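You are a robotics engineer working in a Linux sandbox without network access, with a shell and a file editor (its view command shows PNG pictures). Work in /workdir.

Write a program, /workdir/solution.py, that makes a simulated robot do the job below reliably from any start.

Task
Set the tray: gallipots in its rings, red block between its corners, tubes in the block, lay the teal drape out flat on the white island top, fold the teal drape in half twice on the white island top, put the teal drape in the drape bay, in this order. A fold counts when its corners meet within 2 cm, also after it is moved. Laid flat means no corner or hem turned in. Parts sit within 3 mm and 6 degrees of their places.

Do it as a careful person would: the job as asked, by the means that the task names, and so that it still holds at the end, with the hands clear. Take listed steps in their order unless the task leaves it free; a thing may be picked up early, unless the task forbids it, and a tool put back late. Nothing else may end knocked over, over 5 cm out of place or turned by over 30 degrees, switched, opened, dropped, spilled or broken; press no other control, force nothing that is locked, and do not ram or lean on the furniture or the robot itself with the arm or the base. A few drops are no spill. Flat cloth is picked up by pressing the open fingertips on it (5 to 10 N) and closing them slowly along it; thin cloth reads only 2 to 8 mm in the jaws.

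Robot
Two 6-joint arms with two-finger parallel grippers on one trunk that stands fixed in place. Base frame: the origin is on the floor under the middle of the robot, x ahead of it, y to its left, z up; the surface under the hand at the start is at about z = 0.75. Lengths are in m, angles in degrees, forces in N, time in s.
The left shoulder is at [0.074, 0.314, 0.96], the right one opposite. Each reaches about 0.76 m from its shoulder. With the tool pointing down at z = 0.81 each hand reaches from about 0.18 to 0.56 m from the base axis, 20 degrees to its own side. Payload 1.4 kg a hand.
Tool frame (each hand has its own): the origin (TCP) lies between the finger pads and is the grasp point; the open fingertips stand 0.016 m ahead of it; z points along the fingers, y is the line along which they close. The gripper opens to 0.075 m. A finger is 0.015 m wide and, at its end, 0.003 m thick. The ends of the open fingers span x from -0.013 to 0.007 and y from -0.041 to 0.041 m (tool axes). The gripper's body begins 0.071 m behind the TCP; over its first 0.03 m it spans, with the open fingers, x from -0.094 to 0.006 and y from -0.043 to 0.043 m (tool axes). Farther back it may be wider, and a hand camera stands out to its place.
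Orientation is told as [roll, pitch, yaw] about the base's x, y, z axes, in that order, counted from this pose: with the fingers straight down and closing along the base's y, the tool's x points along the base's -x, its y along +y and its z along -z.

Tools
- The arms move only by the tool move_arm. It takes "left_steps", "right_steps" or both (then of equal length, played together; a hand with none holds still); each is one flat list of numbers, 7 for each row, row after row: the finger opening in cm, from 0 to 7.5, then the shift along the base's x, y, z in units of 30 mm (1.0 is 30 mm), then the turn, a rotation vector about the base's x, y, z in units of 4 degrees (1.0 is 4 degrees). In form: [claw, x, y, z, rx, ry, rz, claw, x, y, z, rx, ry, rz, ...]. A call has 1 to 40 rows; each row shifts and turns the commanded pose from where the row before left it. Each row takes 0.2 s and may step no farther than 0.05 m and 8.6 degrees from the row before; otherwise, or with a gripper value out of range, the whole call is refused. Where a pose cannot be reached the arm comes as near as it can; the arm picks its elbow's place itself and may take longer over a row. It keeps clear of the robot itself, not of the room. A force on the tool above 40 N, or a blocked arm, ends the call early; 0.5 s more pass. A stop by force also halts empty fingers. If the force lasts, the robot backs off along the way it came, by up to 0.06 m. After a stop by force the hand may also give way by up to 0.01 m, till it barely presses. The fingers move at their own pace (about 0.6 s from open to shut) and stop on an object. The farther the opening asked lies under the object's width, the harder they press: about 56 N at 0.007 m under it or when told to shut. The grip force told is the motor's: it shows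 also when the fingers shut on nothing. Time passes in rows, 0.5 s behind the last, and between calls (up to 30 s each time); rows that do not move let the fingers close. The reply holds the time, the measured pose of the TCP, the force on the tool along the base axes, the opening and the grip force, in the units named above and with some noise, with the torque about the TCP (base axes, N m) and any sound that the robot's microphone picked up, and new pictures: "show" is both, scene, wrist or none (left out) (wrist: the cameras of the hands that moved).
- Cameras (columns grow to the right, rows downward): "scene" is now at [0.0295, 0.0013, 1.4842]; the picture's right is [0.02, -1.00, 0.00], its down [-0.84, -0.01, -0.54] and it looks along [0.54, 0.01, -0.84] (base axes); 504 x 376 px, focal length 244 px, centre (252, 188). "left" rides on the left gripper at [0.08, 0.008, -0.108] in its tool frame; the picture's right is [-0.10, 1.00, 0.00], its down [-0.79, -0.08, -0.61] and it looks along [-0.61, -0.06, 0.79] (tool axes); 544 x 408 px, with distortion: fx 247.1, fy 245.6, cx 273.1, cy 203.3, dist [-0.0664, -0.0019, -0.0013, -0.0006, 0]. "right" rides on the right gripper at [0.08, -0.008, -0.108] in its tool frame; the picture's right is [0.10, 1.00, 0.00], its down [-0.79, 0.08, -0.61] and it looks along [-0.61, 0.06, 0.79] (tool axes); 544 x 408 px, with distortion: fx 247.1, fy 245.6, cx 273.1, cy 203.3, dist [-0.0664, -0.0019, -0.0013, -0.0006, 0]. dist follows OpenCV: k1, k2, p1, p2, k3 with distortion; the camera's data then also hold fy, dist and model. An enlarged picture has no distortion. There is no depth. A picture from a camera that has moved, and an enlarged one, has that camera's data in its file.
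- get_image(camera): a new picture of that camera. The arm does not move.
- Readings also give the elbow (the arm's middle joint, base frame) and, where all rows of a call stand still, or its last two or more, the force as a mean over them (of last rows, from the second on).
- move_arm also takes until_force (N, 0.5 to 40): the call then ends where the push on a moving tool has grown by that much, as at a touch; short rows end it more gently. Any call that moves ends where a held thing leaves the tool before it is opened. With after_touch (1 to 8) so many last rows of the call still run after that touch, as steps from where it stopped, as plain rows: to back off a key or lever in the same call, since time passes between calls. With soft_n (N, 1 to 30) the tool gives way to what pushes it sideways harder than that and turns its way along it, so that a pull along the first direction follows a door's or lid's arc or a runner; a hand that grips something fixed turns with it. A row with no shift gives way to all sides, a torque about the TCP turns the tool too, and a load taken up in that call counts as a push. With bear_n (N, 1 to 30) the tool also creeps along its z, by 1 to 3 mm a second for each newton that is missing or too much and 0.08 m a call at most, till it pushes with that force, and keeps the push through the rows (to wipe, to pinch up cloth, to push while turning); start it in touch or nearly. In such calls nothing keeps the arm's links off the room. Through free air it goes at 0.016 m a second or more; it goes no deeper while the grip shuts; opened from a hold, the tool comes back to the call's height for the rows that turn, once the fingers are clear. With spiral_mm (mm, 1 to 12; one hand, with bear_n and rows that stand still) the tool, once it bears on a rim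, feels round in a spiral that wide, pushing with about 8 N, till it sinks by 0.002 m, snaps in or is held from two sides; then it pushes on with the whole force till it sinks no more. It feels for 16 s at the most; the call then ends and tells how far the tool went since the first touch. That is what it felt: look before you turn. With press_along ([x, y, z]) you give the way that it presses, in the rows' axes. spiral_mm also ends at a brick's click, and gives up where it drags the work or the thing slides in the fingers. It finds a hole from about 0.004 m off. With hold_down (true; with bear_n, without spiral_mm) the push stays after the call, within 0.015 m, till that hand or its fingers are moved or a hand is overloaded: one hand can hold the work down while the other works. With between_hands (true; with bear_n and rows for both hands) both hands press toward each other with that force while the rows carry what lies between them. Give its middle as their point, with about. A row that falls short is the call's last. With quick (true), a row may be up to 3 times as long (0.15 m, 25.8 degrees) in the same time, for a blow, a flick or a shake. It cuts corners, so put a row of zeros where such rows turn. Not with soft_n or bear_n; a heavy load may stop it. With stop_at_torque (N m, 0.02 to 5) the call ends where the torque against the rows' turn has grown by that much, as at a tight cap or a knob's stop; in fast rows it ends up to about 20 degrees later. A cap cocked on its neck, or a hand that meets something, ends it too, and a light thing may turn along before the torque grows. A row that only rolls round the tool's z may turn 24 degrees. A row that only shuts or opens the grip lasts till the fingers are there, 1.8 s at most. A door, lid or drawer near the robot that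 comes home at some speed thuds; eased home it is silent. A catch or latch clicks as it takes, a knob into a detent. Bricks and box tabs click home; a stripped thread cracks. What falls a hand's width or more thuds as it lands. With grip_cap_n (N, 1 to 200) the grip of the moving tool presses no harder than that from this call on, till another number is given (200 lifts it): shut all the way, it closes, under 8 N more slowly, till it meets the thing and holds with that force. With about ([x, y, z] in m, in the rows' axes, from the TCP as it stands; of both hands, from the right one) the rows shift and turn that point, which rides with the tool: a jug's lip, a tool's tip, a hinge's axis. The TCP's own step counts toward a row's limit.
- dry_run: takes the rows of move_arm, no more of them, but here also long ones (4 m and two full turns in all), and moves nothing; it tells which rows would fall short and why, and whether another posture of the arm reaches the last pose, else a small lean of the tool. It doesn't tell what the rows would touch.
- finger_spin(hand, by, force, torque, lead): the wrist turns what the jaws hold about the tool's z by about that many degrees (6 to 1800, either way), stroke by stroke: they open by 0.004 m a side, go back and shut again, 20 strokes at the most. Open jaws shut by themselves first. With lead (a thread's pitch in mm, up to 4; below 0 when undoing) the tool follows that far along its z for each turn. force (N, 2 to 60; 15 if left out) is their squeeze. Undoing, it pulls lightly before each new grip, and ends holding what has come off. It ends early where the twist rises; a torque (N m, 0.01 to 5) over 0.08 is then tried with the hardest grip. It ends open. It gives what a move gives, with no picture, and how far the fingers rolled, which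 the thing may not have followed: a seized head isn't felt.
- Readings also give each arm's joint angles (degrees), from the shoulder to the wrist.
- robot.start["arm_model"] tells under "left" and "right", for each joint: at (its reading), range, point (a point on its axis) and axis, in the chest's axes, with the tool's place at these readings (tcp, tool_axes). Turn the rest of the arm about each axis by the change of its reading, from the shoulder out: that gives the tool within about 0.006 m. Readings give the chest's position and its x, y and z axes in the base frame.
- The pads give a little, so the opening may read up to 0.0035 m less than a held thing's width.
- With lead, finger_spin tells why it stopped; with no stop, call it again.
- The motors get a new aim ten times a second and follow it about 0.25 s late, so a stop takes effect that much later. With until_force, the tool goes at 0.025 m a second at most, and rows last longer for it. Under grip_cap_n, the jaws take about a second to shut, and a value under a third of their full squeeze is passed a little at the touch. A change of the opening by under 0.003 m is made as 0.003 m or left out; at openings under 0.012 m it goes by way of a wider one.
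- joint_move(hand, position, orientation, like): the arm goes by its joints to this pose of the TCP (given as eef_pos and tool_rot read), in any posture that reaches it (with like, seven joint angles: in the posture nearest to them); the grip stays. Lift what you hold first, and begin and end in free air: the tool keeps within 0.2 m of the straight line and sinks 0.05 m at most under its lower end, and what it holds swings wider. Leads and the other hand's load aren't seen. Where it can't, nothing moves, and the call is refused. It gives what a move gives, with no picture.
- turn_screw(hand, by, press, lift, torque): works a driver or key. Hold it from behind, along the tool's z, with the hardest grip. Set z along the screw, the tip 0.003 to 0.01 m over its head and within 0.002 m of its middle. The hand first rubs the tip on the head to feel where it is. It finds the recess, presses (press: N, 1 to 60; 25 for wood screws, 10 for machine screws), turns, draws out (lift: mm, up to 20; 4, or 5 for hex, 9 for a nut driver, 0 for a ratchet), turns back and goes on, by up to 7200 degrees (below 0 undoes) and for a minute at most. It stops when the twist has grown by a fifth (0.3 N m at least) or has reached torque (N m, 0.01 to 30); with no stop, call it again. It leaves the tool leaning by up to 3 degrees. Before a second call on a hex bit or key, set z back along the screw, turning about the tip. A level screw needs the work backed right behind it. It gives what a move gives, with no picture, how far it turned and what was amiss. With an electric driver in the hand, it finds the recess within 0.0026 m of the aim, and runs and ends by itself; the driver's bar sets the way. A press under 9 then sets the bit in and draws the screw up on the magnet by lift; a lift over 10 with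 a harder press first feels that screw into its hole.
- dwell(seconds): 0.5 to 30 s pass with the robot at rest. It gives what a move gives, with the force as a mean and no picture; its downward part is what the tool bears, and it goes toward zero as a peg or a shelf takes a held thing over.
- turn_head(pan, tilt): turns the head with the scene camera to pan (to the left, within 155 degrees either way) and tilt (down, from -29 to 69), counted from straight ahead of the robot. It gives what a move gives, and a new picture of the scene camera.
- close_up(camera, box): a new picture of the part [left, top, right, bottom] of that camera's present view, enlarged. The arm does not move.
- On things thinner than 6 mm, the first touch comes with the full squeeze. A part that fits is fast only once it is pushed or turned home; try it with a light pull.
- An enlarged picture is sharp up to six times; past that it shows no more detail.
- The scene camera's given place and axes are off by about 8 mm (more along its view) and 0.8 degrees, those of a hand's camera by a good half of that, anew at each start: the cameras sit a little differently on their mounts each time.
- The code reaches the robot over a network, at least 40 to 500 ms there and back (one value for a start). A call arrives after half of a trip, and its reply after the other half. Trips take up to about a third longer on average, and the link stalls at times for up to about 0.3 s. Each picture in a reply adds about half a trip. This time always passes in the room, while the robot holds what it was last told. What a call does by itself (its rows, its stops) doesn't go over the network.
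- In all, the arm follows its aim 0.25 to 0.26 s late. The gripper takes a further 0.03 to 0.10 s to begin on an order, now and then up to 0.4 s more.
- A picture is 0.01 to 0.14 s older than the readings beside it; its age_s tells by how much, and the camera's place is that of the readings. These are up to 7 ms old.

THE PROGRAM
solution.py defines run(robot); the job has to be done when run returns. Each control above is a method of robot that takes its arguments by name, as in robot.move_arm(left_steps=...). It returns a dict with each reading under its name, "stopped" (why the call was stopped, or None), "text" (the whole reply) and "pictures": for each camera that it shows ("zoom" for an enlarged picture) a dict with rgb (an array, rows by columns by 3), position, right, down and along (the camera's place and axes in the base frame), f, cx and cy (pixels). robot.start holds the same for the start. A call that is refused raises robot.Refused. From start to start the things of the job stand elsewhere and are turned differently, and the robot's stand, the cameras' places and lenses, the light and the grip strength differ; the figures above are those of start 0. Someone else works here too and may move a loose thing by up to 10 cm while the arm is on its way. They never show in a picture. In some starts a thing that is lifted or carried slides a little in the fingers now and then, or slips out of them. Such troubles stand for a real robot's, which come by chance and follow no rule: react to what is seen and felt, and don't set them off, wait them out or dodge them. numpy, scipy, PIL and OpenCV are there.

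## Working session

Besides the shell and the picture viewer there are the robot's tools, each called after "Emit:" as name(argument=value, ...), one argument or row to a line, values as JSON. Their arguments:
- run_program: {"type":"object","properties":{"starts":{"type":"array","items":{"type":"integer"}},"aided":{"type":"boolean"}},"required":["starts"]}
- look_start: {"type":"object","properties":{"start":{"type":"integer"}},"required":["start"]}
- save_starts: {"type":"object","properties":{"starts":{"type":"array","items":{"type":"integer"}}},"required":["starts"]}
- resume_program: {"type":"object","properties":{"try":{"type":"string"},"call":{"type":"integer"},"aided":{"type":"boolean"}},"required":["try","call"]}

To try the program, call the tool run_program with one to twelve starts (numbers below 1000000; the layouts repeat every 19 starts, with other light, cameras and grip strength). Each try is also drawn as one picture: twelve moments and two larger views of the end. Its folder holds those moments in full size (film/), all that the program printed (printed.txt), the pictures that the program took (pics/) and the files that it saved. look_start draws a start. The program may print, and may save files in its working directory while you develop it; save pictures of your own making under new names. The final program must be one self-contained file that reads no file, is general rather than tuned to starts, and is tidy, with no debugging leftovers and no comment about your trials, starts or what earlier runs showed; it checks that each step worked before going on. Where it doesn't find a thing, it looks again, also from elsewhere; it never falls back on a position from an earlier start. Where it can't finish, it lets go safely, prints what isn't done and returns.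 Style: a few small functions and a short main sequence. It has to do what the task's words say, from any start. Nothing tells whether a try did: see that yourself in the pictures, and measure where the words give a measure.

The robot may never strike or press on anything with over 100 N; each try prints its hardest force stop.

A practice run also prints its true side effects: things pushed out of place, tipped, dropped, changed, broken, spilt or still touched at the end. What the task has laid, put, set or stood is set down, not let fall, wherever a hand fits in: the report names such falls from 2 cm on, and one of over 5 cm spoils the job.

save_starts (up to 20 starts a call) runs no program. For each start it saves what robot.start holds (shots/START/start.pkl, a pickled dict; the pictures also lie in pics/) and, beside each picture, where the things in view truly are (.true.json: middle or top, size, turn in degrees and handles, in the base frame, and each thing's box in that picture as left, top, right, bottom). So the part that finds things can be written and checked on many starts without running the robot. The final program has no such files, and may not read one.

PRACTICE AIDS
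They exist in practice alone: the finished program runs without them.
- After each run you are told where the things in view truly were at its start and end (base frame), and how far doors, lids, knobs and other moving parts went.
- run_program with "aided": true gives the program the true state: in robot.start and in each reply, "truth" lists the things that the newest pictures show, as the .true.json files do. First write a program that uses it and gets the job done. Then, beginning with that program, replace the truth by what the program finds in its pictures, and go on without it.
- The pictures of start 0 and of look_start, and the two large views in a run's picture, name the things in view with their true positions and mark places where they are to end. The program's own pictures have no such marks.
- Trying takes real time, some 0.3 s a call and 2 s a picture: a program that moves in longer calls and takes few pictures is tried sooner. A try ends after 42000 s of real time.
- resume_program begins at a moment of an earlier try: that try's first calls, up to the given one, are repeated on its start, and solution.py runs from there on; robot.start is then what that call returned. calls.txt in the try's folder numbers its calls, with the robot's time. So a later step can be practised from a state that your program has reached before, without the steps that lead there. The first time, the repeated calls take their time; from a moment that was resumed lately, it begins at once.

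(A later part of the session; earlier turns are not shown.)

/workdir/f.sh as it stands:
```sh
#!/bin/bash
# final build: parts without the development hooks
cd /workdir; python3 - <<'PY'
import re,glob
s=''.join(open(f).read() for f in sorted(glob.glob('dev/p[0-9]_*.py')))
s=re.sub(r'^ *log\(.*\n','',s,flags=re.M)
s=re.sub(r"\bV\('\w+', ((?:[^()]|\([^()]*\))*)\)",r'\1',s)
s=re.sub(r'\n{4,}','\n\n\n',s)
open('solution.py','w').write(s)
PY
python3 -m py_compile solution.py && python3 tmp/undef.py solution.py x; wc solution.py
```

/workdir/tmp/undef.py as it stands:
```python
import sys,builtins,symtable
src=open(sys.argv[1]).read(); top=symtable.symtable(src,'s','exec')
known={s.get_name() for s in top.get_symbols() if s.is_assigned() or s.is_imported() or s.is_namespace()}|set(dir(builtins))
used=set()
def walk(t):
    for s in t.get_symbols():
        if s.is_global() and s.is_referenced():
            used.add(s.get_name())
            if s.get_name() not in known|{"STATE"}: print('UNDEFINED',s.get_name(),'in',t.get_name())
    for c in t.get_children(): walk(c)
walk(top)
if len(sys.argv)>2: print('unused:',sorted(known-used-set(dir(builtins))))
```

View /workdir/tmp/m.png

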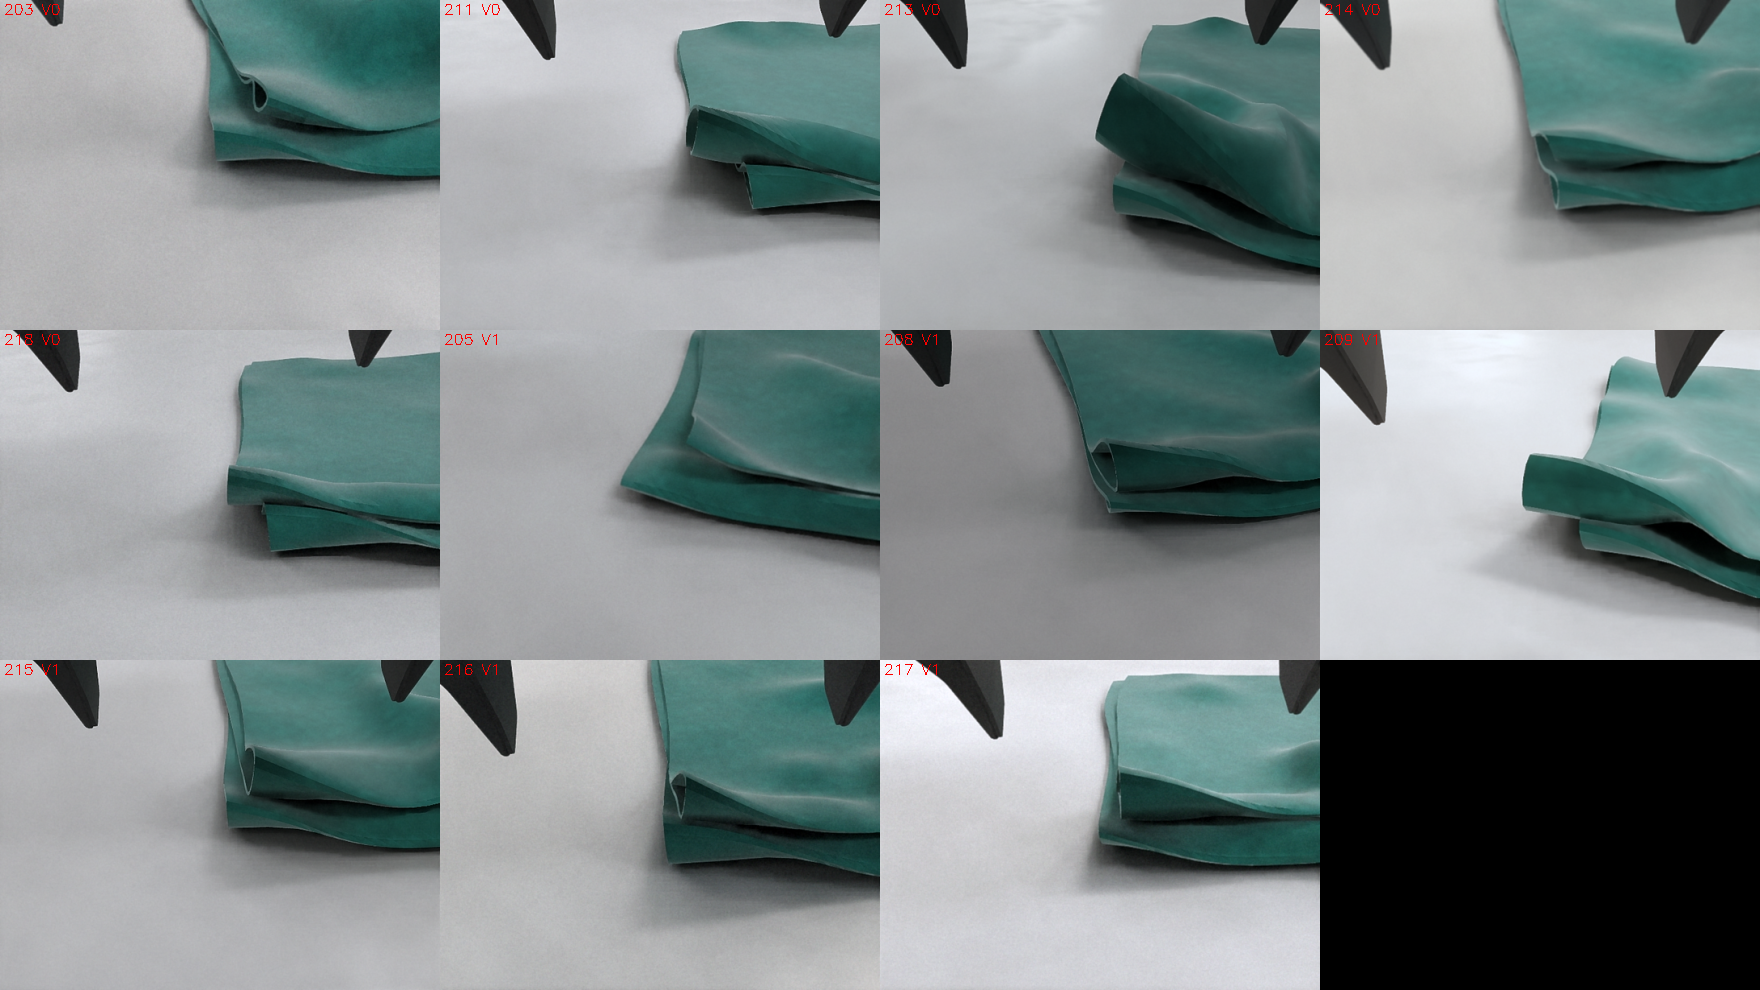

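```bash
cd /workdir && cat dev/p5_drape.py | head -420
```

```text
# ---------------------------------------------------------------- holding the drape by a hem

FINGER_END = 0.016
EMPTY = 0.0008                 # shut jaws that read less hold no cloth
TWO_LAYERS = (0.00205, 0.0036)  # what they read on two flat layers
BITE, BESIDE = 0.0365, 0.008   # a hem is taken with one finger so far inside it and one so far beside it
LEANS, ROLLS = np.arange(-36, 73, 6), np.arange(-42, 91, 6)
LOW_TILTS = [(lean, roll) for lean in range(0, 49, 6) for roll in (54, 48, 42)]


class Hold:
    """A hand's place on a hem, so far along it from a corner; `inward` points across the hem into the cloth."""

    def __init__(self, arm, corner, along, reach, inward, yaw=-90, lean=0):
        self.arm, self.corner, self.along, self.reach, self.inward = arm, corner, along, reach, inward
        self.yaw, self.lean, self.roll = yaw, lean, 0
        self.hem = self.start = corner    # the place as sighted, and where the fingers shut
        self.taken = 0                    # how far inside the hem they hold

    @property
    def tip(self):
        return placed(self.arm.pose, [0, 0, FINGER_END])

    def pose(self, tip, lean, roll):
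        """The tool's pose, leaning along the hem and rolled inwards about it, with the fingertips there."""
        unrolled = hand_pose(tip, heading(self.inward) + self.yaw, lean)
        axes = turn(np.cross(self.inward, UP) * np.radians(roll)) @ unrolled[:3, :3]
        return frame(tip - axes @ [0, 0, FINGER_END], axes)

    def place(self, corner):
        """Where the fingertips belong when the corner lies there."""
        return level(corner + (self.along + self.inward) * self.reach, TOP)

    def sight(self, view, doubt):
        """Finds the corner, and the hand's place on the hem, in a picture; tells whether both show."""
        points = teal_outline(view)
        corner = sight_corner(points, self.corner, self.along, self.inward, doubt) if self.reach else self.corner
        hem = None if corner is None else sight_hem(points, corner + self.along * self.reach, self.inward)
        if hem is not None:
            self.corner, self.hem = corner, level(hem, TOP)
        return hem is not None

    def ease(self, tips, roll, other, rolls=ROLLS, force=0):
        """The lean and roll nearest to the wanted ones that reach these places at ease beside the other arm."""
        best = (np.inf, None)
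        for cost, *tilt in sorted((1.5 * abs(a - self.lean) + abs(b - roll), a, b) for a in LEANS for b in rolls):
            if cost >= best[0]:
                break
            for tip in tips:
                cost += self.arm.strain(self.pose(tip, *tilt), other, force) / len(tips) if cost < best[0] else 0
            best = min(best, (cost, tilt), key=lambda option: option[0])
        if best[1] is None:
            raise Failed(f"the drape is out of the {self.arm.side} arm's reach")
        return best[1]


def look_at_hem(rig, hold, tilt):
    """Brings the hand over its place on the hem, and returns a picture that shows the corner."""
    arm = hold.arm
    for back, doubt in ((0.07, 0.04), (0.15, 0.12), (0.07, 0.04), (0.11, 0.04), (0.15, 0.04)):
        tip = level(hold.corner + hold.along * hold.reach + hold.inward * 0.01, TOP)
        away = unit(UP * 0.4 - hold.pose(tip, *hold.ease([tip], tilt, NO_BALLS))[:3, 2])
        over = tip + away * back
        rig.travel({arm: hold.pose(over, *hold.ease([tip + UP * 0.01, over], tilt, rig.hull_beside(arm)))})
        view = rig.look(arm)
        if hold.sight(view, doubt) and doubt < 0.05:
            return view
    raise Slipped("the drape's hem was not where it had been seen")


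def scoop(rig, hold):
    """Presses one fingertip on the cloth, and sweeps the hem up against it with the other."""
    arm, force = hold.arm, 10
    for bite in BITE + np.array([0, 0.003, 0.006, 0.009]):
        arm.opening = opening = bite + BESIDE
        widths = np.r_[np.arange(opening, 0.0115, -0.005), 0]
        tilts = np.degrees(0.0006 / np.maximum(widths, 0.02))
        view, aim = look_at_hem(rig, hold, tilts[0]), bite + 0.0015
        for excess in np.arange(0.002, 0.009, 0.001):
            tip = hold.hem + hold.inward * (aim - opening / 2)
            lean, _ = hold.ease([tip, tip + hold.inward * opening / 2], tilts[0], rig.hull_beside(arm), tilts[:1], force)
            lower = rig.press(arm, hold.pose(tip, lean, tilts[0]), force)
            view.refresh()
            hold.sight(view, 0.04)
            off = (hold.tip - hold.hem) @ hold.inward + opening / 2 - bite
            log('NOTE press', arm.side, round(lower, 4), 'lean', lean, 'off', round(off, 4), 'J3', round(np.degrees(arm.angles[2])))
            if abs(lower) < 0.004 and -0.0015 < off < excess:
                break
            aim -= np.clip(off / 2, -0.002, 0.002) * (abs(lower) < 0.004)
        inner = level(hold.tip + hold.inward * opening / 2, TOP)
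        poses = [hold.pose(inner - hold.inward * max(width, 0.003) / 2, lean, tilt) for width, tilt in zip(widths, tilts)]
        if rig.play({arm: arm.aims(poses[1:], -force * UP)}, {arm: widths[1:]}):
            rig.grip([arm], 0)
        poses = [shifted(pose, UP * 0.012) for pose in poses]
        rig.move({arm: poses[-1:]}, speed=0.05, learn=False)
        hold.taken = (inner - hold.hem) @ hold.inward
        log('NOTE scoop', arm.side, arm.width, 'taken', round(hold.taken, 4), 'reach', round((inner - hold.corner) @ hold.along, 4))
        if arm.width > EMPTY:
            hold.reach, hold.start, hold.lean = (inner - hold.corner) @ hold.along, inner, lean
            return
        rig.play({arm: arm.aims(poses[::-1], np.zeros(3))}, {arm: widths[::-1]})
        rig.move({arm: [shifted(poses[0], UP * 0.04)]})
    raise Failed("the drape's hem could not be picked up")


def gather(rig, hold, slant):
    """Sets a fingertip on the table on either side of a corner, and shuts them on all its layers."""
    arm, force = hold.arm, 9
    for hold.reach in hold.reach + np.array([0, 0.003, 0.006]):
        arm.opening, hold.lean = min(OPEN, 3 * hold.reach + 0.028), 6
        view, hold.lean = look_at_hem(rig, hold, 0), slant
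        for _ in range(4):
            lean, _ = hold.ease([hold.place(hold.corner)], 0, rig.hull_beside(arm), [0], force)
            lower = rig.press(arm, hold.pose(hold.place(hold.corner), lean, 0), force)
            view.refresh()
            hold.sight(view, 0.04)
            if max(abs(lower), apart(hold.tip, hold.place(hold.corner))) < 0.004:
                break
        pose, hold.start = hold.pose(level(hold.tip, TOP), lean, 0), level(hold.tip, TOP)
        widths = np.r_[np.arange(arm.opening - 0.008, 0.0115, -0.008), 0]
        if rig.play({arm: arm.aims([pose] * len(widths), -force * UP)}, {arm: widths}):
            rig.grip([arm], 0)
        log('NOTE key gather', arm.side[0], arm.width, 'lean', lean, ((hold.tip - hold.corner) @ np.c_[hold.inward, hold.along] * 1000).round())
        taken = (hold.tip - hold.corner) @ (hold.inward + hold.along) / 2
        rig.move({arm: [shifted(pose, UP * 0.012)]}, speed=0.05, learn=False)
        if arm.width > EMPTY:
            hold.reach, hold.taken, hold.lean = taken, taken, lean
            return
        rig.grip([arm], OPEN)
        rig.move({arm: [shifted(pose, UP * 0.05)]})
    raise Failed("the drape's corner could not be picked up")


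def lower_finger(hold, tilt, along, inward, up, opening=OPEN):
    """The pose of the rolled hand that has its lower fingertip so far along, inwards and up from the corner."""
    across = hold.inward * np.cos(np.radians(tilt[1])) + UP * np.sin(np.radians(tilt[1]))
    tip = level(hold.corner, TOP + up) + hold.along * along + hold.inward * inward
    return hold.pose(tip + across * (opening / 2 + 0.003), *tilt)


def easiest_tilt(rig, hold, steps):
    """The least strain with which the lower finger takes these steps, and the lean and roll for it."""
    other = rig.hull_beside(hold.arm) - [0, 0, 0, 0.008]
    return min((max(hold.arm.strain(lower_finger(hold, tilt, *step), other) for step in steps)
                + 0.1 * abs(tilt[0] - 24) - tilt[1], tilt) for tilt in LOW_TILTS)


def face_corner(rig, hold, last_step):
    """Sets the lower finger on the top in front of the corner, and finds the corner from there."""
    arm, points, beside = hold.arm, survey_drape(rig), (0.01, -0.028)
    arm.opening, hold.corner = OPEN, points[(points @ (hold.along + hold.inward)).argmin()]
    _, tilt = easiest_tilt(rig, hold, [(*beside, 0), last_step])
    log('PEEK', _N[0]); log('NOTE trace', arm.side[0], tilt, mm(hold.corner[:2]))
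    rig.travel({arm: lower_finger(hold, tilt, *beside, 0.05)})
    rig.feel_top(arm, lower_finger(hold, tilt, *beside, 0), 4)
    seen = sight_corner(teal_outline(rig.look(arm)), hold.corner, hold.along, hold.inward, 0.05)
    hold.corner = hold.corner if seen is None else seen


def slip_under(rig, hold, holder, depth, space):
    """Slides the lower finger under the hem beside the hand that holds it up; tells whether cloth covers it now."""
    arm, (far, aside) = hold.arm, (holder.tip - hold.corner) @ np.c_[hold.along, hold.inward]
    stroke, ways = np.array([(0, -0.042, 0.022), (0, -0.016, 0.018), (0, -0.011, 0.002), (-0.055, depth - 0.012, 0)]), []
    for along in far - space - np.array([0, 0.006, 0.015, 0.025, 0.035]):
        hem = (aside - holder.taken) * along / far
        steps, entry = stroke + (along, hem, 0), hold.corner + hold.along * along + hold.inward * hem
        strain, tilt = easiest_tilt(rig, hold, steps)
        ways.append((strain - 2000 * along, tilt, steps, level(entry, TOP + 0.008)))
    _, tilt, steps, guess = min(ways, key=lambda way: way[0])
    hold.lean, hold.roll = tilt
    log('NOTE trace in', mm([far, aside, far - steps[0][0]]), tilt)
    if rig.move({arm: [shifted(arm.pose, UP * 0.015), lower_finger(hold, tilt, *steps[0])]}, 0.08):
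        return False
    hem = sight_hem(teal_outline(rig.look(arm), guess[2]), guess, hold.inward, 0.04)
    log('PEEKB', _N[0]); log('NOTE key hem', None if hem is None else mm((hem - guess) @ hold.inward))
    poses = [shifted(lower_finger(hold, tilt, *step), 0 if hem is None else hem - guess) for step in steps]
    if rig.move({arm: poses[1:3]}, 0.06):
        return False
    log(TRUTH and log('PEEKS', rig.look(holder.arm).n) or None); log(TRUTH and log('PEEKD', rig.look(arm).n) or None)
    if rig.move({arm: poses[2:]}, 0.05, -0.6 * UP):
        return False
    view = rig.look(arm)
    log('PEEKE', _N[0])
    finger = [[(0, np.copysign(y, -arm.pose[2, 1]), 0.008) for y in np.linspace(0.035, 0.045, 11)]]
    return view.sample(teal_mask(view).astype(np.float32), placed(arm.pose, finger)).min() > 0.5


def raised(hold, height):
    """Where a hand holds its corner up so that the hem runs taut to the other corner."""
    return hold.start + (hold.inward + hold.along / 3) * height ** 2 / 0.2 + UP * height


def run_to_corner(rig, hold, holder, steps):
    """Runs the lower finger along under the hem, slackens it and shuts the jaws; tells whether they hold two layers."""
    arm, (_, tilt) = hold.arm, easiest_tilt(rig, hold, [steps[0], steps[-1]])
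    halfway = lower_finger(hold, np.mean([tilt, (hold.lean, hold.roll)], 0), 0.06, steps[0][1] + 0.006, 0.001)
    poses, (hold.lean, hold.roll) = [lower_finger(hold, tilt, *step) for step in steps], tilt
    if rig.move({arm: [halfway, poses[0]]}, speed=0.05, push=-1.5 * UP):
        return False
    log(TRUTH and log('PEEKC', rig.look(arm).n) or None)
    carry(rig, {holder: [holder.tip + holder.along * V('give', 0.01) - UP * V('sink', 0.008)]}, speed=0.05)
    if rig.play({arm: arm.aims(poses, np.zeros(3))}, {arm: [step[3] for step in steps]}):
        rig.grip([arm], 0)
    log('NOTE key traced', arm.side[0], arm.width); peek(rig, arm); pairs(rig, 't')
    return TWO_LAYERS[0] < arm.width < TWO_LAYERS[1]


def take_corner(rig, hold, holder, lift, space):
    """Takes a corner by its faces; the other hand holds the hem up so high, and so far from where the finger enters."""
    for height, depth in ((lift, 0.028), (lift + 0.004, 0.032)):
        steps = [(0.02, depth, 0.007 * (1 - width / OPEN), width) for width in (*np.arange(OPEN, 0.012, -0.01), 0)]
        carry(rig, {holder: [raised(holder, height)]}, speed=0.08)
        face_corner(rig, hold, steps[-1])
        if slip_under(rig, hold, holder, depth, space) and run_to_corner(rig, hold, holder, steps):
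            hold.reach, hold.taken, hold.start = 0.023, 0.014, level(hold.tip, TOP)
            return
        log('NOTE key missed')
        hold.arm.opening = max(hold.arm.opening, 0.02)
        way_out = np.array([[0, 0.005], [0.045, 0.01], [0.045, 0.07]]) @ [-hold.inward, UP]
        carry(rig, {hold: hold.tip + way_out}, speed=0.06)
        rest(rig, [hold.arm])
    raise Slipped("the drape's corner could not be taken between the fingers")


def carry(rig, ways, tilts=None, speed=0.12, push=(0, 0, 0)):
    """Takes the fingertips of each hold through its points, all in step; tilts holds yaw, lean and roll for each."""
    last, paths = {hold: hold.tip for hold in ways}, {hold.arm: [] for hold in ways}
    hulls = {arm: arm.hull(arm.angles + arm.offsets) for arm in rig.arms}
    for index, ends in enumerate(zip(*ways.values())):
        count = int(max(np.linalg.norm(end - last[hold]) for hold, end in zip(ways, ends)) / (0.6 * speed)) + 1
        for hold, tilt in zip(ways, np.broadcast_to(tilts[index], (2, 3)) if tilts else []):
            hold.yaw, hold.lean, hold.roll = tilt
        for tips in np.linspace(list(last.values()), ends, count + 1)[1:]:
            for hold, tip in zip(ways, tips):
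                arm, other = hold.arm, hulls[rig.other(hold.arm)]
                pose = hold.pose(tip, *hold.ease([tip], hold.roll, other))
                paths[arm].append(pose)
                hulls[arm] = arm.hull(arm.solve(pose)[0] + arm.offsets)
        last = dict(zip(ways, ends))
    if rig.move(paths, speed=speed, push=push) or any(hold.arm.opening == 0 and hold.arm.width < EMPTY for hold in ways):
        raise Slipped("the drape slipped out of the fingers")


def settle_tips(rig, ends):
    for _ in range(2):
        off = {hold: [end] for hold, end in ends.items() if np.linalg.norm(end - hold.tip) > 0.0015}
        if off:
            carry(rig, off)


def let_go(rig, ends, opening=0.06, stroke=()):
    """Opens the fingers at these places just over the top, so that the hem unrolls, and withdraws by way of a stroke."""
    settle_tips(rig, ends)
    log(note_release(rig, ends))
    arms = [hold.arm for hold in ends]
    rig.grip(arms, opening, round(opening / 0.02))
    way = np.array([*stroke, (0.03, 0.09)] if stroke else [(0, 0.06), (0, 0.11)])
    carry(rig, {hold: level(hold.tip, TOP) + way @ [hold.inward, UP] for hold in ends}, speed=0.06 if stroke else 0.12)
    rest(rig, arms)


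def rest(rig, arms):
    for arm in arms[::-1]:
        rig.travel({arm: rest_pose(arm)})


# ---------------------------------------------------------------- sliding the drape under the fingertips

def touch_cloth(rig, arm, point, force, opening=0.012, yaw=None, lean=0, roll=0):
    """Presses the fingertips on the cloth, rolled away from the shoulder by so much, and returns the hand's place."""
    tip, bearing = level(point, CLOTH), arm.bearing(point)
    hold = Hold(arm, tip, toward(bearing + 90), 0, toward(bearing), 0 if yaw is None else yaw - bearing, lean)
    pose = hold.pose(tip, *hold.ease([tip, tip + UP * 0.04], roll, rig.hull_beside(arm), [roll], force))
    arm.opening = opening
    rig.travel({arm: shifted(pose, UP * 0.04)})
    rig.feel_top(arm, pose, force)
    return hold


def lift_fingers(rig, holds):
    carry(rig, {hold: hold.tip + np.outer([0.012, 0.045], UP) for hold in holds}, speed=0.08)


def slide_cloth(rig, arm, point, shift):
    """Presses the fingertips on the cloth and slides it along."""
    hold = touch_cloth(rig, arm, point, 5)
    end, way = hold.tip + shift, unit(shift)
    for lead in (0, 1, 1):
        short = (end - hold.tip) @ way
        if short > 0.002:
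            carry(rig, {hold: [end + way * short * lead]}, speed=0.04, push=5 * (0.5 * way - UP))
    lift_fingers(rig, [hold])


# ---------------------------------------------------------------- spreading, folding and stowing the drape

def within_reach(rig):
    """The ends of the drape's near hem, after they have been pushed clear of the robot."""
    for _ in range(3):
        left, right = near_hem(survey_drape(rig))
        across = unit(left - right)
        ends = [(rig.left, left, -across), (rig.right, right, across)]
        close = [(arm, end, along) for arm, end, along in ends if end[0] < 0.258]
        for arm, end, along in close:
            slide_cloth(rig, arm, end + np.cross(across, UP) * 0.05 + along * 0.05, toward(0) * (0.28 - end[0]))
            rest(rig, [arm])
        if not close:
            return left, right
    raise Failed("the drape's hem lies too near the robot")


def spread(rig, tray):
    """Lifts the drape by its near hem till it hangs free, swings it out and lays it down towards the robot."""
    left, right = within_reach(rig)
    across = unit(left - right)
    inward = np.cross(across, UP)
    holds = [Hold(rig.left, left, -across, 0.015, inward), Hold(rig.right, right, across, 0.015, inward)]
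    for hold in holds:
        scoop(rig, hold)
    high = DRAPE[0] - holds[0].taken + V('clear', 0.045)
    carry(rig, {hold: [hold.start + inward * 0.1 + UP * 0.17, hold.start + inward * 0.12 + UP * high] for hold in holds},
          [(-90, 0, 20), (-90, 0, 60)])
    rim = placed(tray, TRAY_RIM).min(0)
    corner = level([max(0.262, rim[0] - 0.017), rim[1] - 0.037], TOP)
    span, run = DRAPE[1] + 0.006 - holds[0].reach - holds[1].reach, 0.625 - corner[0]
    for hold in holds:
        hold.inward, hold.lean = toward(0), 0
    ends = {hold: corner + [hold.taken, -holds[0].reach - aside, 0] for hold, aside in zip(holds, (0, span))}
    carry(rig, {hold: [end + [run - 0.135, 0, high]] for hold, end in ends.items()}, [(-90, 0, 75)])
    rig.call("dwell", seconds=1.5)
    log(hang(rig))
    path = np.array([[run, 0, high], [run, 0, high - V('drop', 0.026)], [run, 0, high - 0.07], [run - 0.025, 0, run - 0.025],
                     [0.2, 0, 0.225], [0.04, 0, 0.07]])
    tilts = [(-90, 0, roll) for roll in (75, 75, 75, 70, 45, 36)]
    carry(rig, {hold: end + path for hold, end in ends.items()}, tilts, speed=0.23)
    ends = {hold: end + [0.006, 0, 0.028] for hold, end in ends.items()}
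    carry(rig, {hold: [end] for hold, end in ends.items()}, speed=0.08)
    let_go(rig, ends)


def draw_out(rig, arm, corners, length, inset, farthest):
    """Draws the second of three corners away from the first if a ridge keeps their side short of its length."""
    inwards, short = unit(corners[::2] - corners[1]), length - apart(*corners[:2])
    if short > 0.012:
        log('NOTE key draw', arm.side[0], mm(short))
        slide_cloth(rig, arm, corners[1] + inset @ inwards, -inwards[0] * min(short - 0.004, farthest))
        rest(rig, [arm])


def lay_flat(rig, tray):
    for _ in range(4):
        spread(rig, tray)
        ends = four_corners(survey_drape(rig))
        for arm, order in zip(rig.arms, ([3, 0, 1], [2, 1, 0])):
            draw_out(rig, arm, ends[order], FLAT[0], [0.015, 0.025], 0.01)
        points = survey_drape(rig)
        log('PEEK', _N[0]); corners(); log('NOTE key blunt', np.array(blunt_corners(points)).astype(int))
        if has_size(points, FLAT, 0.013) and not any(blunt_corners(points)):
            return
    raise Failed("the drape would not lie flat")


def far_corner(view, hold, guess, doubts):
    """The corner that lies across the cloth from this hold, as near to the guess as it shows; or None."""
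    points = teal_outline(view)
    sightings = [sight_corner(points, guess, hold.along, -hold.inward, doubt) for doubt in doubts]
    return next((corner for corner in sightings if corner is not None), None)


def near_holds(rig, reach, yaw=-90):
    left, right, far_right, far_left = four_corners(survey_drape(rig))
    way = unit(far_left + far_right - left - right)
    across = np.cross(way, UP)
    return [Hold(*place, reach, way, yaw) for place in zip(rig.arms, (left, right), (across, -across))]


class Fold:
    """Two held corners on their way to the free ones; leads tell how far aside and short of these to let go."""

    def __init__(self, rig, holds, length, leads):
        self.rig, self.holds, self.leads, self.way = rig, holds, leads, holds[0].inward
        self.length, self.taken = length, np.mean([hold.taken for hold in holds])
        self.half = length / 2 - 0.018 - self.taken
        self.free, self.unseen, self.bias = {}, set(holds), np.zeros(3)

    def feel(self, tilts):
        """Touches the top with each hand, tilted as it is to land, to learn how high it then really is."""
        path = np.array([[0, 0.035], [-0.005, 0.04], [-0.01, 0.04]]) @ [self.way, UP]
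        carry(self.rig, {hold: hold.start + hold.along * 0.003 + path for hold in self.holds}, tilts)
        for hold in self.holds:
            pose = hold.arm.pose
            log(None); before = hold.arm.offsets
            self.rig.feel_top(hold.arm, shifted(pose, UP * (TOP + 0.006 - hold.tip[2]) - self.way * 0.01), 4)
            self.rig.move({hold.arm: [pose]}, speed=0.08, learn=False)
            log('NOTE key felt', hold.arm.side[0], mm(hold.arm.point[2] - hold.arm.true_tool(hold.arm.angles, hold.arm.told, before)[2, 3]))

    def draw_up(self, far, tilts):
        """Lifts the held corners till the free ones are drawn to this distance from the robot."""
        near = np.mean([hold.corner[0] for hold in self.holds])
        ahead, high = 0.25 - near - self.taken, self.length + 0.325 - self.taken - far
        rise = np.array([[0, 0.06], [ahead, self.half], [ahead, high], [ahead + 0.03, self.half]]) @ [self.way, UP]
        carry(self.rig, {hold: hold.start + hold.along * 0.003 + rise for hold in self.holds}, tilts)
        self.free = {hold: hold.corner + self.way * (far - near) for hold in self.holds}
        self.look()

    def sight(self, hold, view, doubts=(0.06, 0.1)):
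        """Looks for the corner on which this hold is to land; one that has not been seen yet is taken to move with it."""
        corner = far_corner(view, hold, self.free[hold], doubts)
        log(note_free(hold, corner, self.free))
        if corner is not None and view.pose[2, 3] > TOP + 0.085:
            self.unseen, shift = self.unseen - {hold}, corner - self.free[hold]
            for other in self.unseen | {hold}:
                self.free[other] = self.free[other] + shift

    def ends(self, height):
        return {hold: level(self.free[hold] + self.bias, TOP + height)
                + hold.along * (hold.reach + aside) - self.way * (hold.taken + short)
                for hold, (aside, short) in zip(self.holds, self.leads)}
```

```bash
cd /workdir && cat dev/p5_drape.py | tail -n +421; cat dev/p6_main.py
```

```text
    def close_in(self, stages, tilts=None):
        """Takes the hands through places so far short of their ends and so high."""
        path = np.array(stages) @ [-self.way, UP]
        carry(self.rig, {hold: end + path for hold, end in self.ends(0).items()}, tilts, 0.09)

    def look(self):
        for hold in self.holds[::-1]:
            self.sight(hold, self.rig.look(hold.arm))

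    def lay_over(self, *stages):
        for stage in stages:
            self.close_in([self.half * np.array(stage)])
            self.look()

    def landing_line(self):
        """Where, along the hem, the head sees that the right hand belongs for the side edges to meet; or None."""
        right, free = self.holds[1], self.free[self.holds[1]]
        view = self.rig.zoom(np.vstack([around(right.tip, 0.04), around(free, 0.05)]))
        log('PEEKG', _N[0])
        held, loose = teal_outline(view, right.tip[2]) - right.tip, teal_outline(view)
        loose = loose[(held @ self.way > 0.03) & (apart(loose, free) < 0.06)]
        edge = loose[apart(loose[:, None], loose + self.way * 0.012).min(1, initial=1) < 0.003]
        held = held[(np.abs(held @ self.way - 0.006) < 0.018) & (np.abs(held @ right.along) < 0.045)]
        if min(len(edge), len(held)) < 3:
            return None
        overhang = -held[(held @ right.along).argmin()] @ (right.along + 0.6 * self.way)
        log('NOTE mark', mm(np.median(edge, axis=0)[:2]), 'overhang', mm(overhang))
        return np.median(edge @ right.along) + overhang

    def descend(self, tilts):
        """Lays the held corners over till they are just above the free ones; the head has a share in the aim."""
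        right, lines = self.holds[1], []
        for short, high in ((0.68, 0.8), (0.54, 0.68), (0.35, 0.5)):
            self.lay_over((short, high))
            line = self.landing_line() if high > 0.6 else None
            lines += [] if line is None else [line]
            if lines:
                aside = np.mean(lines) - (self.ends(0)[right] - self.bias) @ right.along
                self.bias += right.along * (0.4 * aside - self.bias @ right.along)
        self.close_in([(0.022, 0.035), (0.006, 0.02)], tilts)
        self.close_in([(0, 0.018)])

    def shortfall(self):
        """How far the right hand, close above the free corner, still has to go ahead, as its camera sees from aside."""
        right = self.holds[1]
        view = self.rig.look(right.arm)
        eye, rays = view.origin - right.tip, teal_outline(view) - view.origin
        points = eye - rays * ((eye @ right.along + 0.02) / np.maximum(rays @ right.along, 1e-6))[:, None]
        ahead = points[points[:, 2] < 0.002] @ self.way
        return ahead.max() - 0.0285 if len(ahead) else np.inf

    def home_in(self, tilts):
        """Lands the held corners by sight, anew from above if the cloth slides away."""
        self.descend(tilts[1:])
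        for play in (0.0055, 0.006, 0.007, 0.009):
            short = self.shortfall()
            log('NOTE key home', mm(short), 'bias', mm(self.bias[:2]), 'off', mm(self.holds[1].tip - self.ends(0.018)[self.holds[1]]))
            if abs(short) < play:
                return
            self.close_in([(0.022, 0.035), (0.05, 0.075)], tilts[1::-1])
            self.bias += self.way * np.clip(0.7 * short, -0.012, 0.012) * np.isfinite(short)
            self.descend(tilts[1:])


def check_size(rig, sides, play, fault):
    if not has_size(survey_drape(rig), sides, play):
        raise Failed(fault)


def flip_hem(rig, spot, way, clear):
    """Pins the cloth with one fingertip, and opens the other one along it to push a turned hem over."""
    arm, force, widths = rig.left if spot[1] > -0.08 else rig.right, 7, np.linspace(0.015, OPEN, 13)
    hold, tilts = Hold(arm, spot, np.cross(way, UP), 0, way), np.degrees(clear / widths)
    lean, _ = hold.ease([spot, spot + way * 0.06], tilts[-1], rig.hull_beside(arm), tilts[-1:], force)
    poses = [hold.pose(level(spot, CLOTH) + way * width / 2, lean, tilt) for width, tilt in zip(widths, tilts)]
    arm.opening = widths[0]
    rig.travel({arm: shifted(poses[0], UP * 0.04)})
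    rig.feel_top(arm, poses[0], force)
    rig.play({arm: arm.aims(poses[1:], -force * UP)}, {arm: widths[1:]})
    log(TRUTH and log('PEEKL', rig.look(arm).n) or None)
    way_out = np.array([[0, 0.007], [0.02, 0.009], [0.02, 0.05]]) @ [way, UP]
    carry(rig, {hold: level(hold.tip, CLOTH) + way_out}, speed=0.05)
    rest(rig, [arm])


def unroll_hem(rig):
    """Turns the hem of the folded drape's upper half out, wherever it has stayed turned back."""
    for share, clear in ((30, 0.0015), (85, 0.0008), (50, 0.0003), (15, 0), (70, -0.0005), (30, -0.001), (None, None)):
        view, points = picture_drape(rig)
        corners = four_corners(points)
        lip, way = turned_hem(view, corners), unit([-1, -1, 1, 1] @ corners)
        if not len(lip):
            return
        log('NOTE key lip', len(lip)); log('PEEK', _N[0]); pairs(None, 'key')
        if share:
            asides, backs = ((lip - corners[3]) @ np.c_[np.cross(way, UP), -way]).T
            aside = np.percentile(asides, share, method="nearest")
            back = np.percentile(backs[np.abs(asides - aside) < 0.02], 85) + 0.028
            spot = corners[3] + np.cross(way, UP) * np.clip(aside, 0.025, DRAPE[1] - 0.025) - way * back
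            flip_hem(rig, spot, way, clear)
    raise Failed("the drape's hem stays turned back")


def fold_once(rig, tray):
    holds = near_holds(rig, 0.015)
    for hold in holds[::-1]:
        scoop(rig, hold)
    fold = Fold(rig, holds, DRAPE[0], V('leads1', [(0.001, 0.013), (0.008, -0.001)]))
    fold.draw_up(max(0.46, tray[0, 3] + 0.145), [(-90, 0, 0)] * 4)
    fold.lay_over((0.5, 0.7), (0.27, 0.5))
    fold.close_in([(0.02, 0.047), (0, 0.027)], [[(-90, 30, roll), (-90, 0, roll)] for roll in (-18, -30)])
    let_go(rig, fold.ends(0.027))
    unroll_hem(rig)
    check_size(rig, DRAPE / [2, 1], 0.025, "the corners of the first fold do not meet")


def left_bound(tray):
    """How far to the left the folded drape may swing, well clear of the tray and within both hands' reach."""
    return placed(tray, TRAY_RIM)[:, 1].min() / 3 - 0.035


def turn_strip(rig, tray):
    """Turns the folded drape to the right by a quarter, sliding it under the fingertips of both hands."""
    corners = four_corners(survey_drape(rig))
    turned = heading(max([[1, -1, -1, 1], [-1, -1, 1, 1]] @ corners, key=np.linalg.norm)) - 90
    knots = np.add(V('knots', [[0.42, -0.235, -30], [0.445, -0.215, -60], [0.455, -0.165, -94]]), [0, left_bound(tray), 0])
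    knots = np.vstack([[*corners.mean(0)[:2], turned], knots[[*(knots[:2, 2] < turned), True]]])
    path = np.vstack([knots[0], *(np.linspace(a, b, 4)[1:] for a, b in zip(knots, knots[1:]))])
    lefts, rights = np.swapaxes([placed(upright(level(place, CLOTH), place[2]), V('spots', [[-0.075, 0.075, 0], [0.01, -0.128, 0]]))
                                 for place in path], 0, 1)
    left = touch_cloth(rig, rig.left, lefts[0], 4, 0.004, V('left_yaw', -18), roll=V('left_roll', 24))
    right = touch_cloth(rig, rig.right, rights[0], 4, 0.004, V('turn_yaw', 75), lean=12)
    tilts = [[(left.yaw + angle * V('follow', 1.25), 0, V('left_roll', 24)), (right.yaw + angle, 12, 0)] for angle in path[1:, 2] - path[0, 2]]
    carry(rig, {left: lefts[1:], right: rights[1:]}, tilts, V('turn_speed', 0.08), -4 * UP)
    lift_fingers(rig, [left, right])
    rest(rig, rig.arms)


def make_room(rig, tray):
    """Slides the turned strip away, so that both hands fit in at its near end."""
    corners = four_corners(survey_drape(rig))
    shift = [min(0.43, tray[0, 3] + 0.11) - corners[:2, 0].min(), left_bound(tray) - 0.085 - corners[0, 1], 0]
    slide_cloth(rig, rig.right, corners.mean(0) - [0, 0.016, 0], shift)
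    rest(rig, [rig.right])
    draw_out(rig, rig.right, four_corners(survey_drape(rig))[:3], STRIP[1], [0.06, 0.045], 0.05)
    check_size(rig, STRIP, 0.04, "the first fold came apart as the drape was turned")


def take_end(rig):
    """Takes both corners at the near end of the strip by their faces: each hand holds the end up for the other."""
    holds = left, right = near_holds(rig, 0.012, -45)
    corners, right.yaw = [hold.corner for hold in holds], 90
    gather(rig, left, V('slant', 30))
    carry(rig, {left: [raised(left, height) for height in (0.02, 0.035, 0.046)]},
          [(-55, 42, 0), (-72, 48, 0), (-90, 60, -12)], 0.1)
    take_corner(rig, right, left, V('lift', 0.045), V('space', 0.026))
    carry(rig, {left: [raised(left, 0.035), raised(left, 0.012) - left.inward * 0.012],
                right: [raised(right, 0.025), raised(right, 0.04)]},
          [[(-70, 36, 0), (90, 36, 30)], [(-45, 30, 0), (90, 54, 0)]], 0.08)
    let_go(rig, {left: left.tip}, 0.05)
    log(pairs(rig, 'g'))
    left.yaw = -90
    take_corner(rig, left, right, 0.044, 0.042)
    left.reach = max(0.036, apart(*corners) - right.reach - apart(left.tip, right.tip) - 0.022)
    log('NOTE key reach', mm([left.reach, apart(*corners), apart(left.tip, right.tip)]))
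    for hold in holds:
        hold.corner = np.mean(corners, 0) - hold.along * STRIP[1] / 2
        hold.start = level(hold.corner + hold.along * hold.reach + hold.inward * right.reach, TOP)
    return holds


def fold_again(rig, tray):
    make_room(rig, tray)
    tilts = [[(-90, 24, roll), (90, 42, roll)] for roll in (24, 0, -24, -36)]
    fold = Fold(rig, take_end(rig), DRAPE[1], V('leads2', [(-0.001, 0.042), (0.004, 0.011)]))
    fold.feel(tilts[:3])
    fold.draw_up(0.46, tilts[1:2] * 4)
    log(None); BOX[0] = fold.free[fold.holds[1]] + [[0.07, 0.25, 0], [-0.19, -0.08, 0]]
    fold.home_in(tilts[1:])
    let_go(rig, fold.ends(0.018), 0.04, [(0.02, 0.022), (0.035, 0.037)])
    log('PEEKZ', rig.zoom(BOX.pop()).n); BOX.append(None)
    check_size(rig, DRAPE[::-1] / 2, 0.032, "the corners of the second fold do not meet")


def stow(rig, tray):
    """Slides the packet beside the bay, and draws it over the rim by the corner where its creases meet."""
    corners = four_corners(survey_drape(rig))
    log(pairs(None, 'key p', FOUR))
    slide_cloth(rig, rig.right, corners.mean(0), level(placed(tray, BAY + [-0.01, -0.2, 0]), CLOTH) - corners[0])
    rest(rig, [rig.right])
    hold = near_holds(rig, V('stow_reach', 0.014), -45)[0]
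    log(pairs(None, 'key s', FOUR))
    gather(rig, hold, 42)
    log(pairs(rig, 'key h', FOUR))
    hold.inward = tray[:3, 0]
    path = placed(tray, BAY + [[0.035, -0.19, 0.04], [0.07, -0.125, 0.05], [0.045, -0.02, 0.04], [0.005, 0.058, 0.03],
                               [-0.073, V('bay_y', 0.094), 0.014]])
    carry(rig, {hold: path}, [(yaw, 24, 0) for yaw in (-58, -78, -74, -65, -54)], 0.08)
    log(pairs(rig, 'key c', FOUR))
    let_go(rig, {hold: path[-1]})
    points = placed(np.linalg.inv(tray), survey_drape(rig)) - BAY
    log('NOTE key bay', mm(points.min(0)[:2]), mm(points.max(0)[:2])); pairs(None, 'key b', FOUR)
    if np.abs(points[:, :2]).max() > BAY_HALF + 0.025:
        raise Failed("the drape does not lie within its bay")


# ---------------------------------------------------------------- the job

def set_down(rig):
    holding = [arm for arm in rig.arms if arm.opening == 0 and arm.width > EMPTY]
    if holding:
        ends = {arm: [shifted(arm.pose, UP * min(0, TOP + 0.028 - arm.point[2]))] for arm in holding}
        rig.move(ends, 0.06, until_force=15)
        rig.grip(holding, min(OPEN, holding[0].width + 0.04), 2)


def clear_hands(rig):
    """Sets down whatever the hands hold, and takes them clear."""
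    for step in (lambda: set_down(rig), lambda: withdraw(rig, rig.right), lambda: withdraw(rig, rig.left)):
        try:
            step()
        except (Failed, rig.robot.Refused):
            for arm in rig.arms:
                arm.aim = arm.angles


JOB = [("set the tray", set_tray),
       ("lay the drape out flat", lay_flat),
       ("fold the drape in half", fold_once),
       ("turn it for the second fold", turn_strip),
       ("fold it in half again", fold_again),
       ("put the drape in its bay", stow)]


def attempt(rig, tray, step):
    """Takes a step, and begins it anew with clear hands if something gets away."""
    for _ in range(2):
        try:
            return step(rig, tray)
        except Slipped:
            log('NOTE key RETRY', sys.exc_info()[1])
            clear_hands(rig)
    return step(rig, tray)


def run(robot):
    rig, to_do = Rig(robot), list(JOB)
    try:
        tray = get_bearings(rig)
        while to_do:
            attempt(rig, tray, to_do[0][1])
            log(stage(rig, tray, to_do[0][1].__name__))
            del to_do[0]
    except (Failed, robot.Refused) as trouble:
        log(failed())
        clear_hands(rig)
        print(f"Stopped because {trouble}. Not done: {', '.join(name for name, _ in to_do)}.")
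```

```bash
cd /workdir && sed -i "s/V('leads2', \[(-0.001, 0.042), (0.004, 0.011)\])/V('leads2', [(-0.001, 0.043), (0.004, 0.011)])/" dev/p5_drape.py && ./f.sh && cp solution.py tmp/final_d.py && wc solution.py && grep -n "0.043), (0.004\|log(\|V(" solution.py; python3 -m py_compile solution.py
```

```text
unused: ['run']
 1959 12034 96173 solution.py
 1959 12034 96173 solution.py
746:    return -np.log(np.max(colours(view), axis=0) + 30) / 2
845:    shade, votes, dark = np.log(red + 20), [], []
1314:    shade = cv2.blur(np.log(view.sample(colours(view)[1], grid) + 10), (7, 1))
1887:    fold = Fold(rig, take_end(rig), DRAPE[1], [(-0.001, 0.043), (0.004, 0.011)])
```

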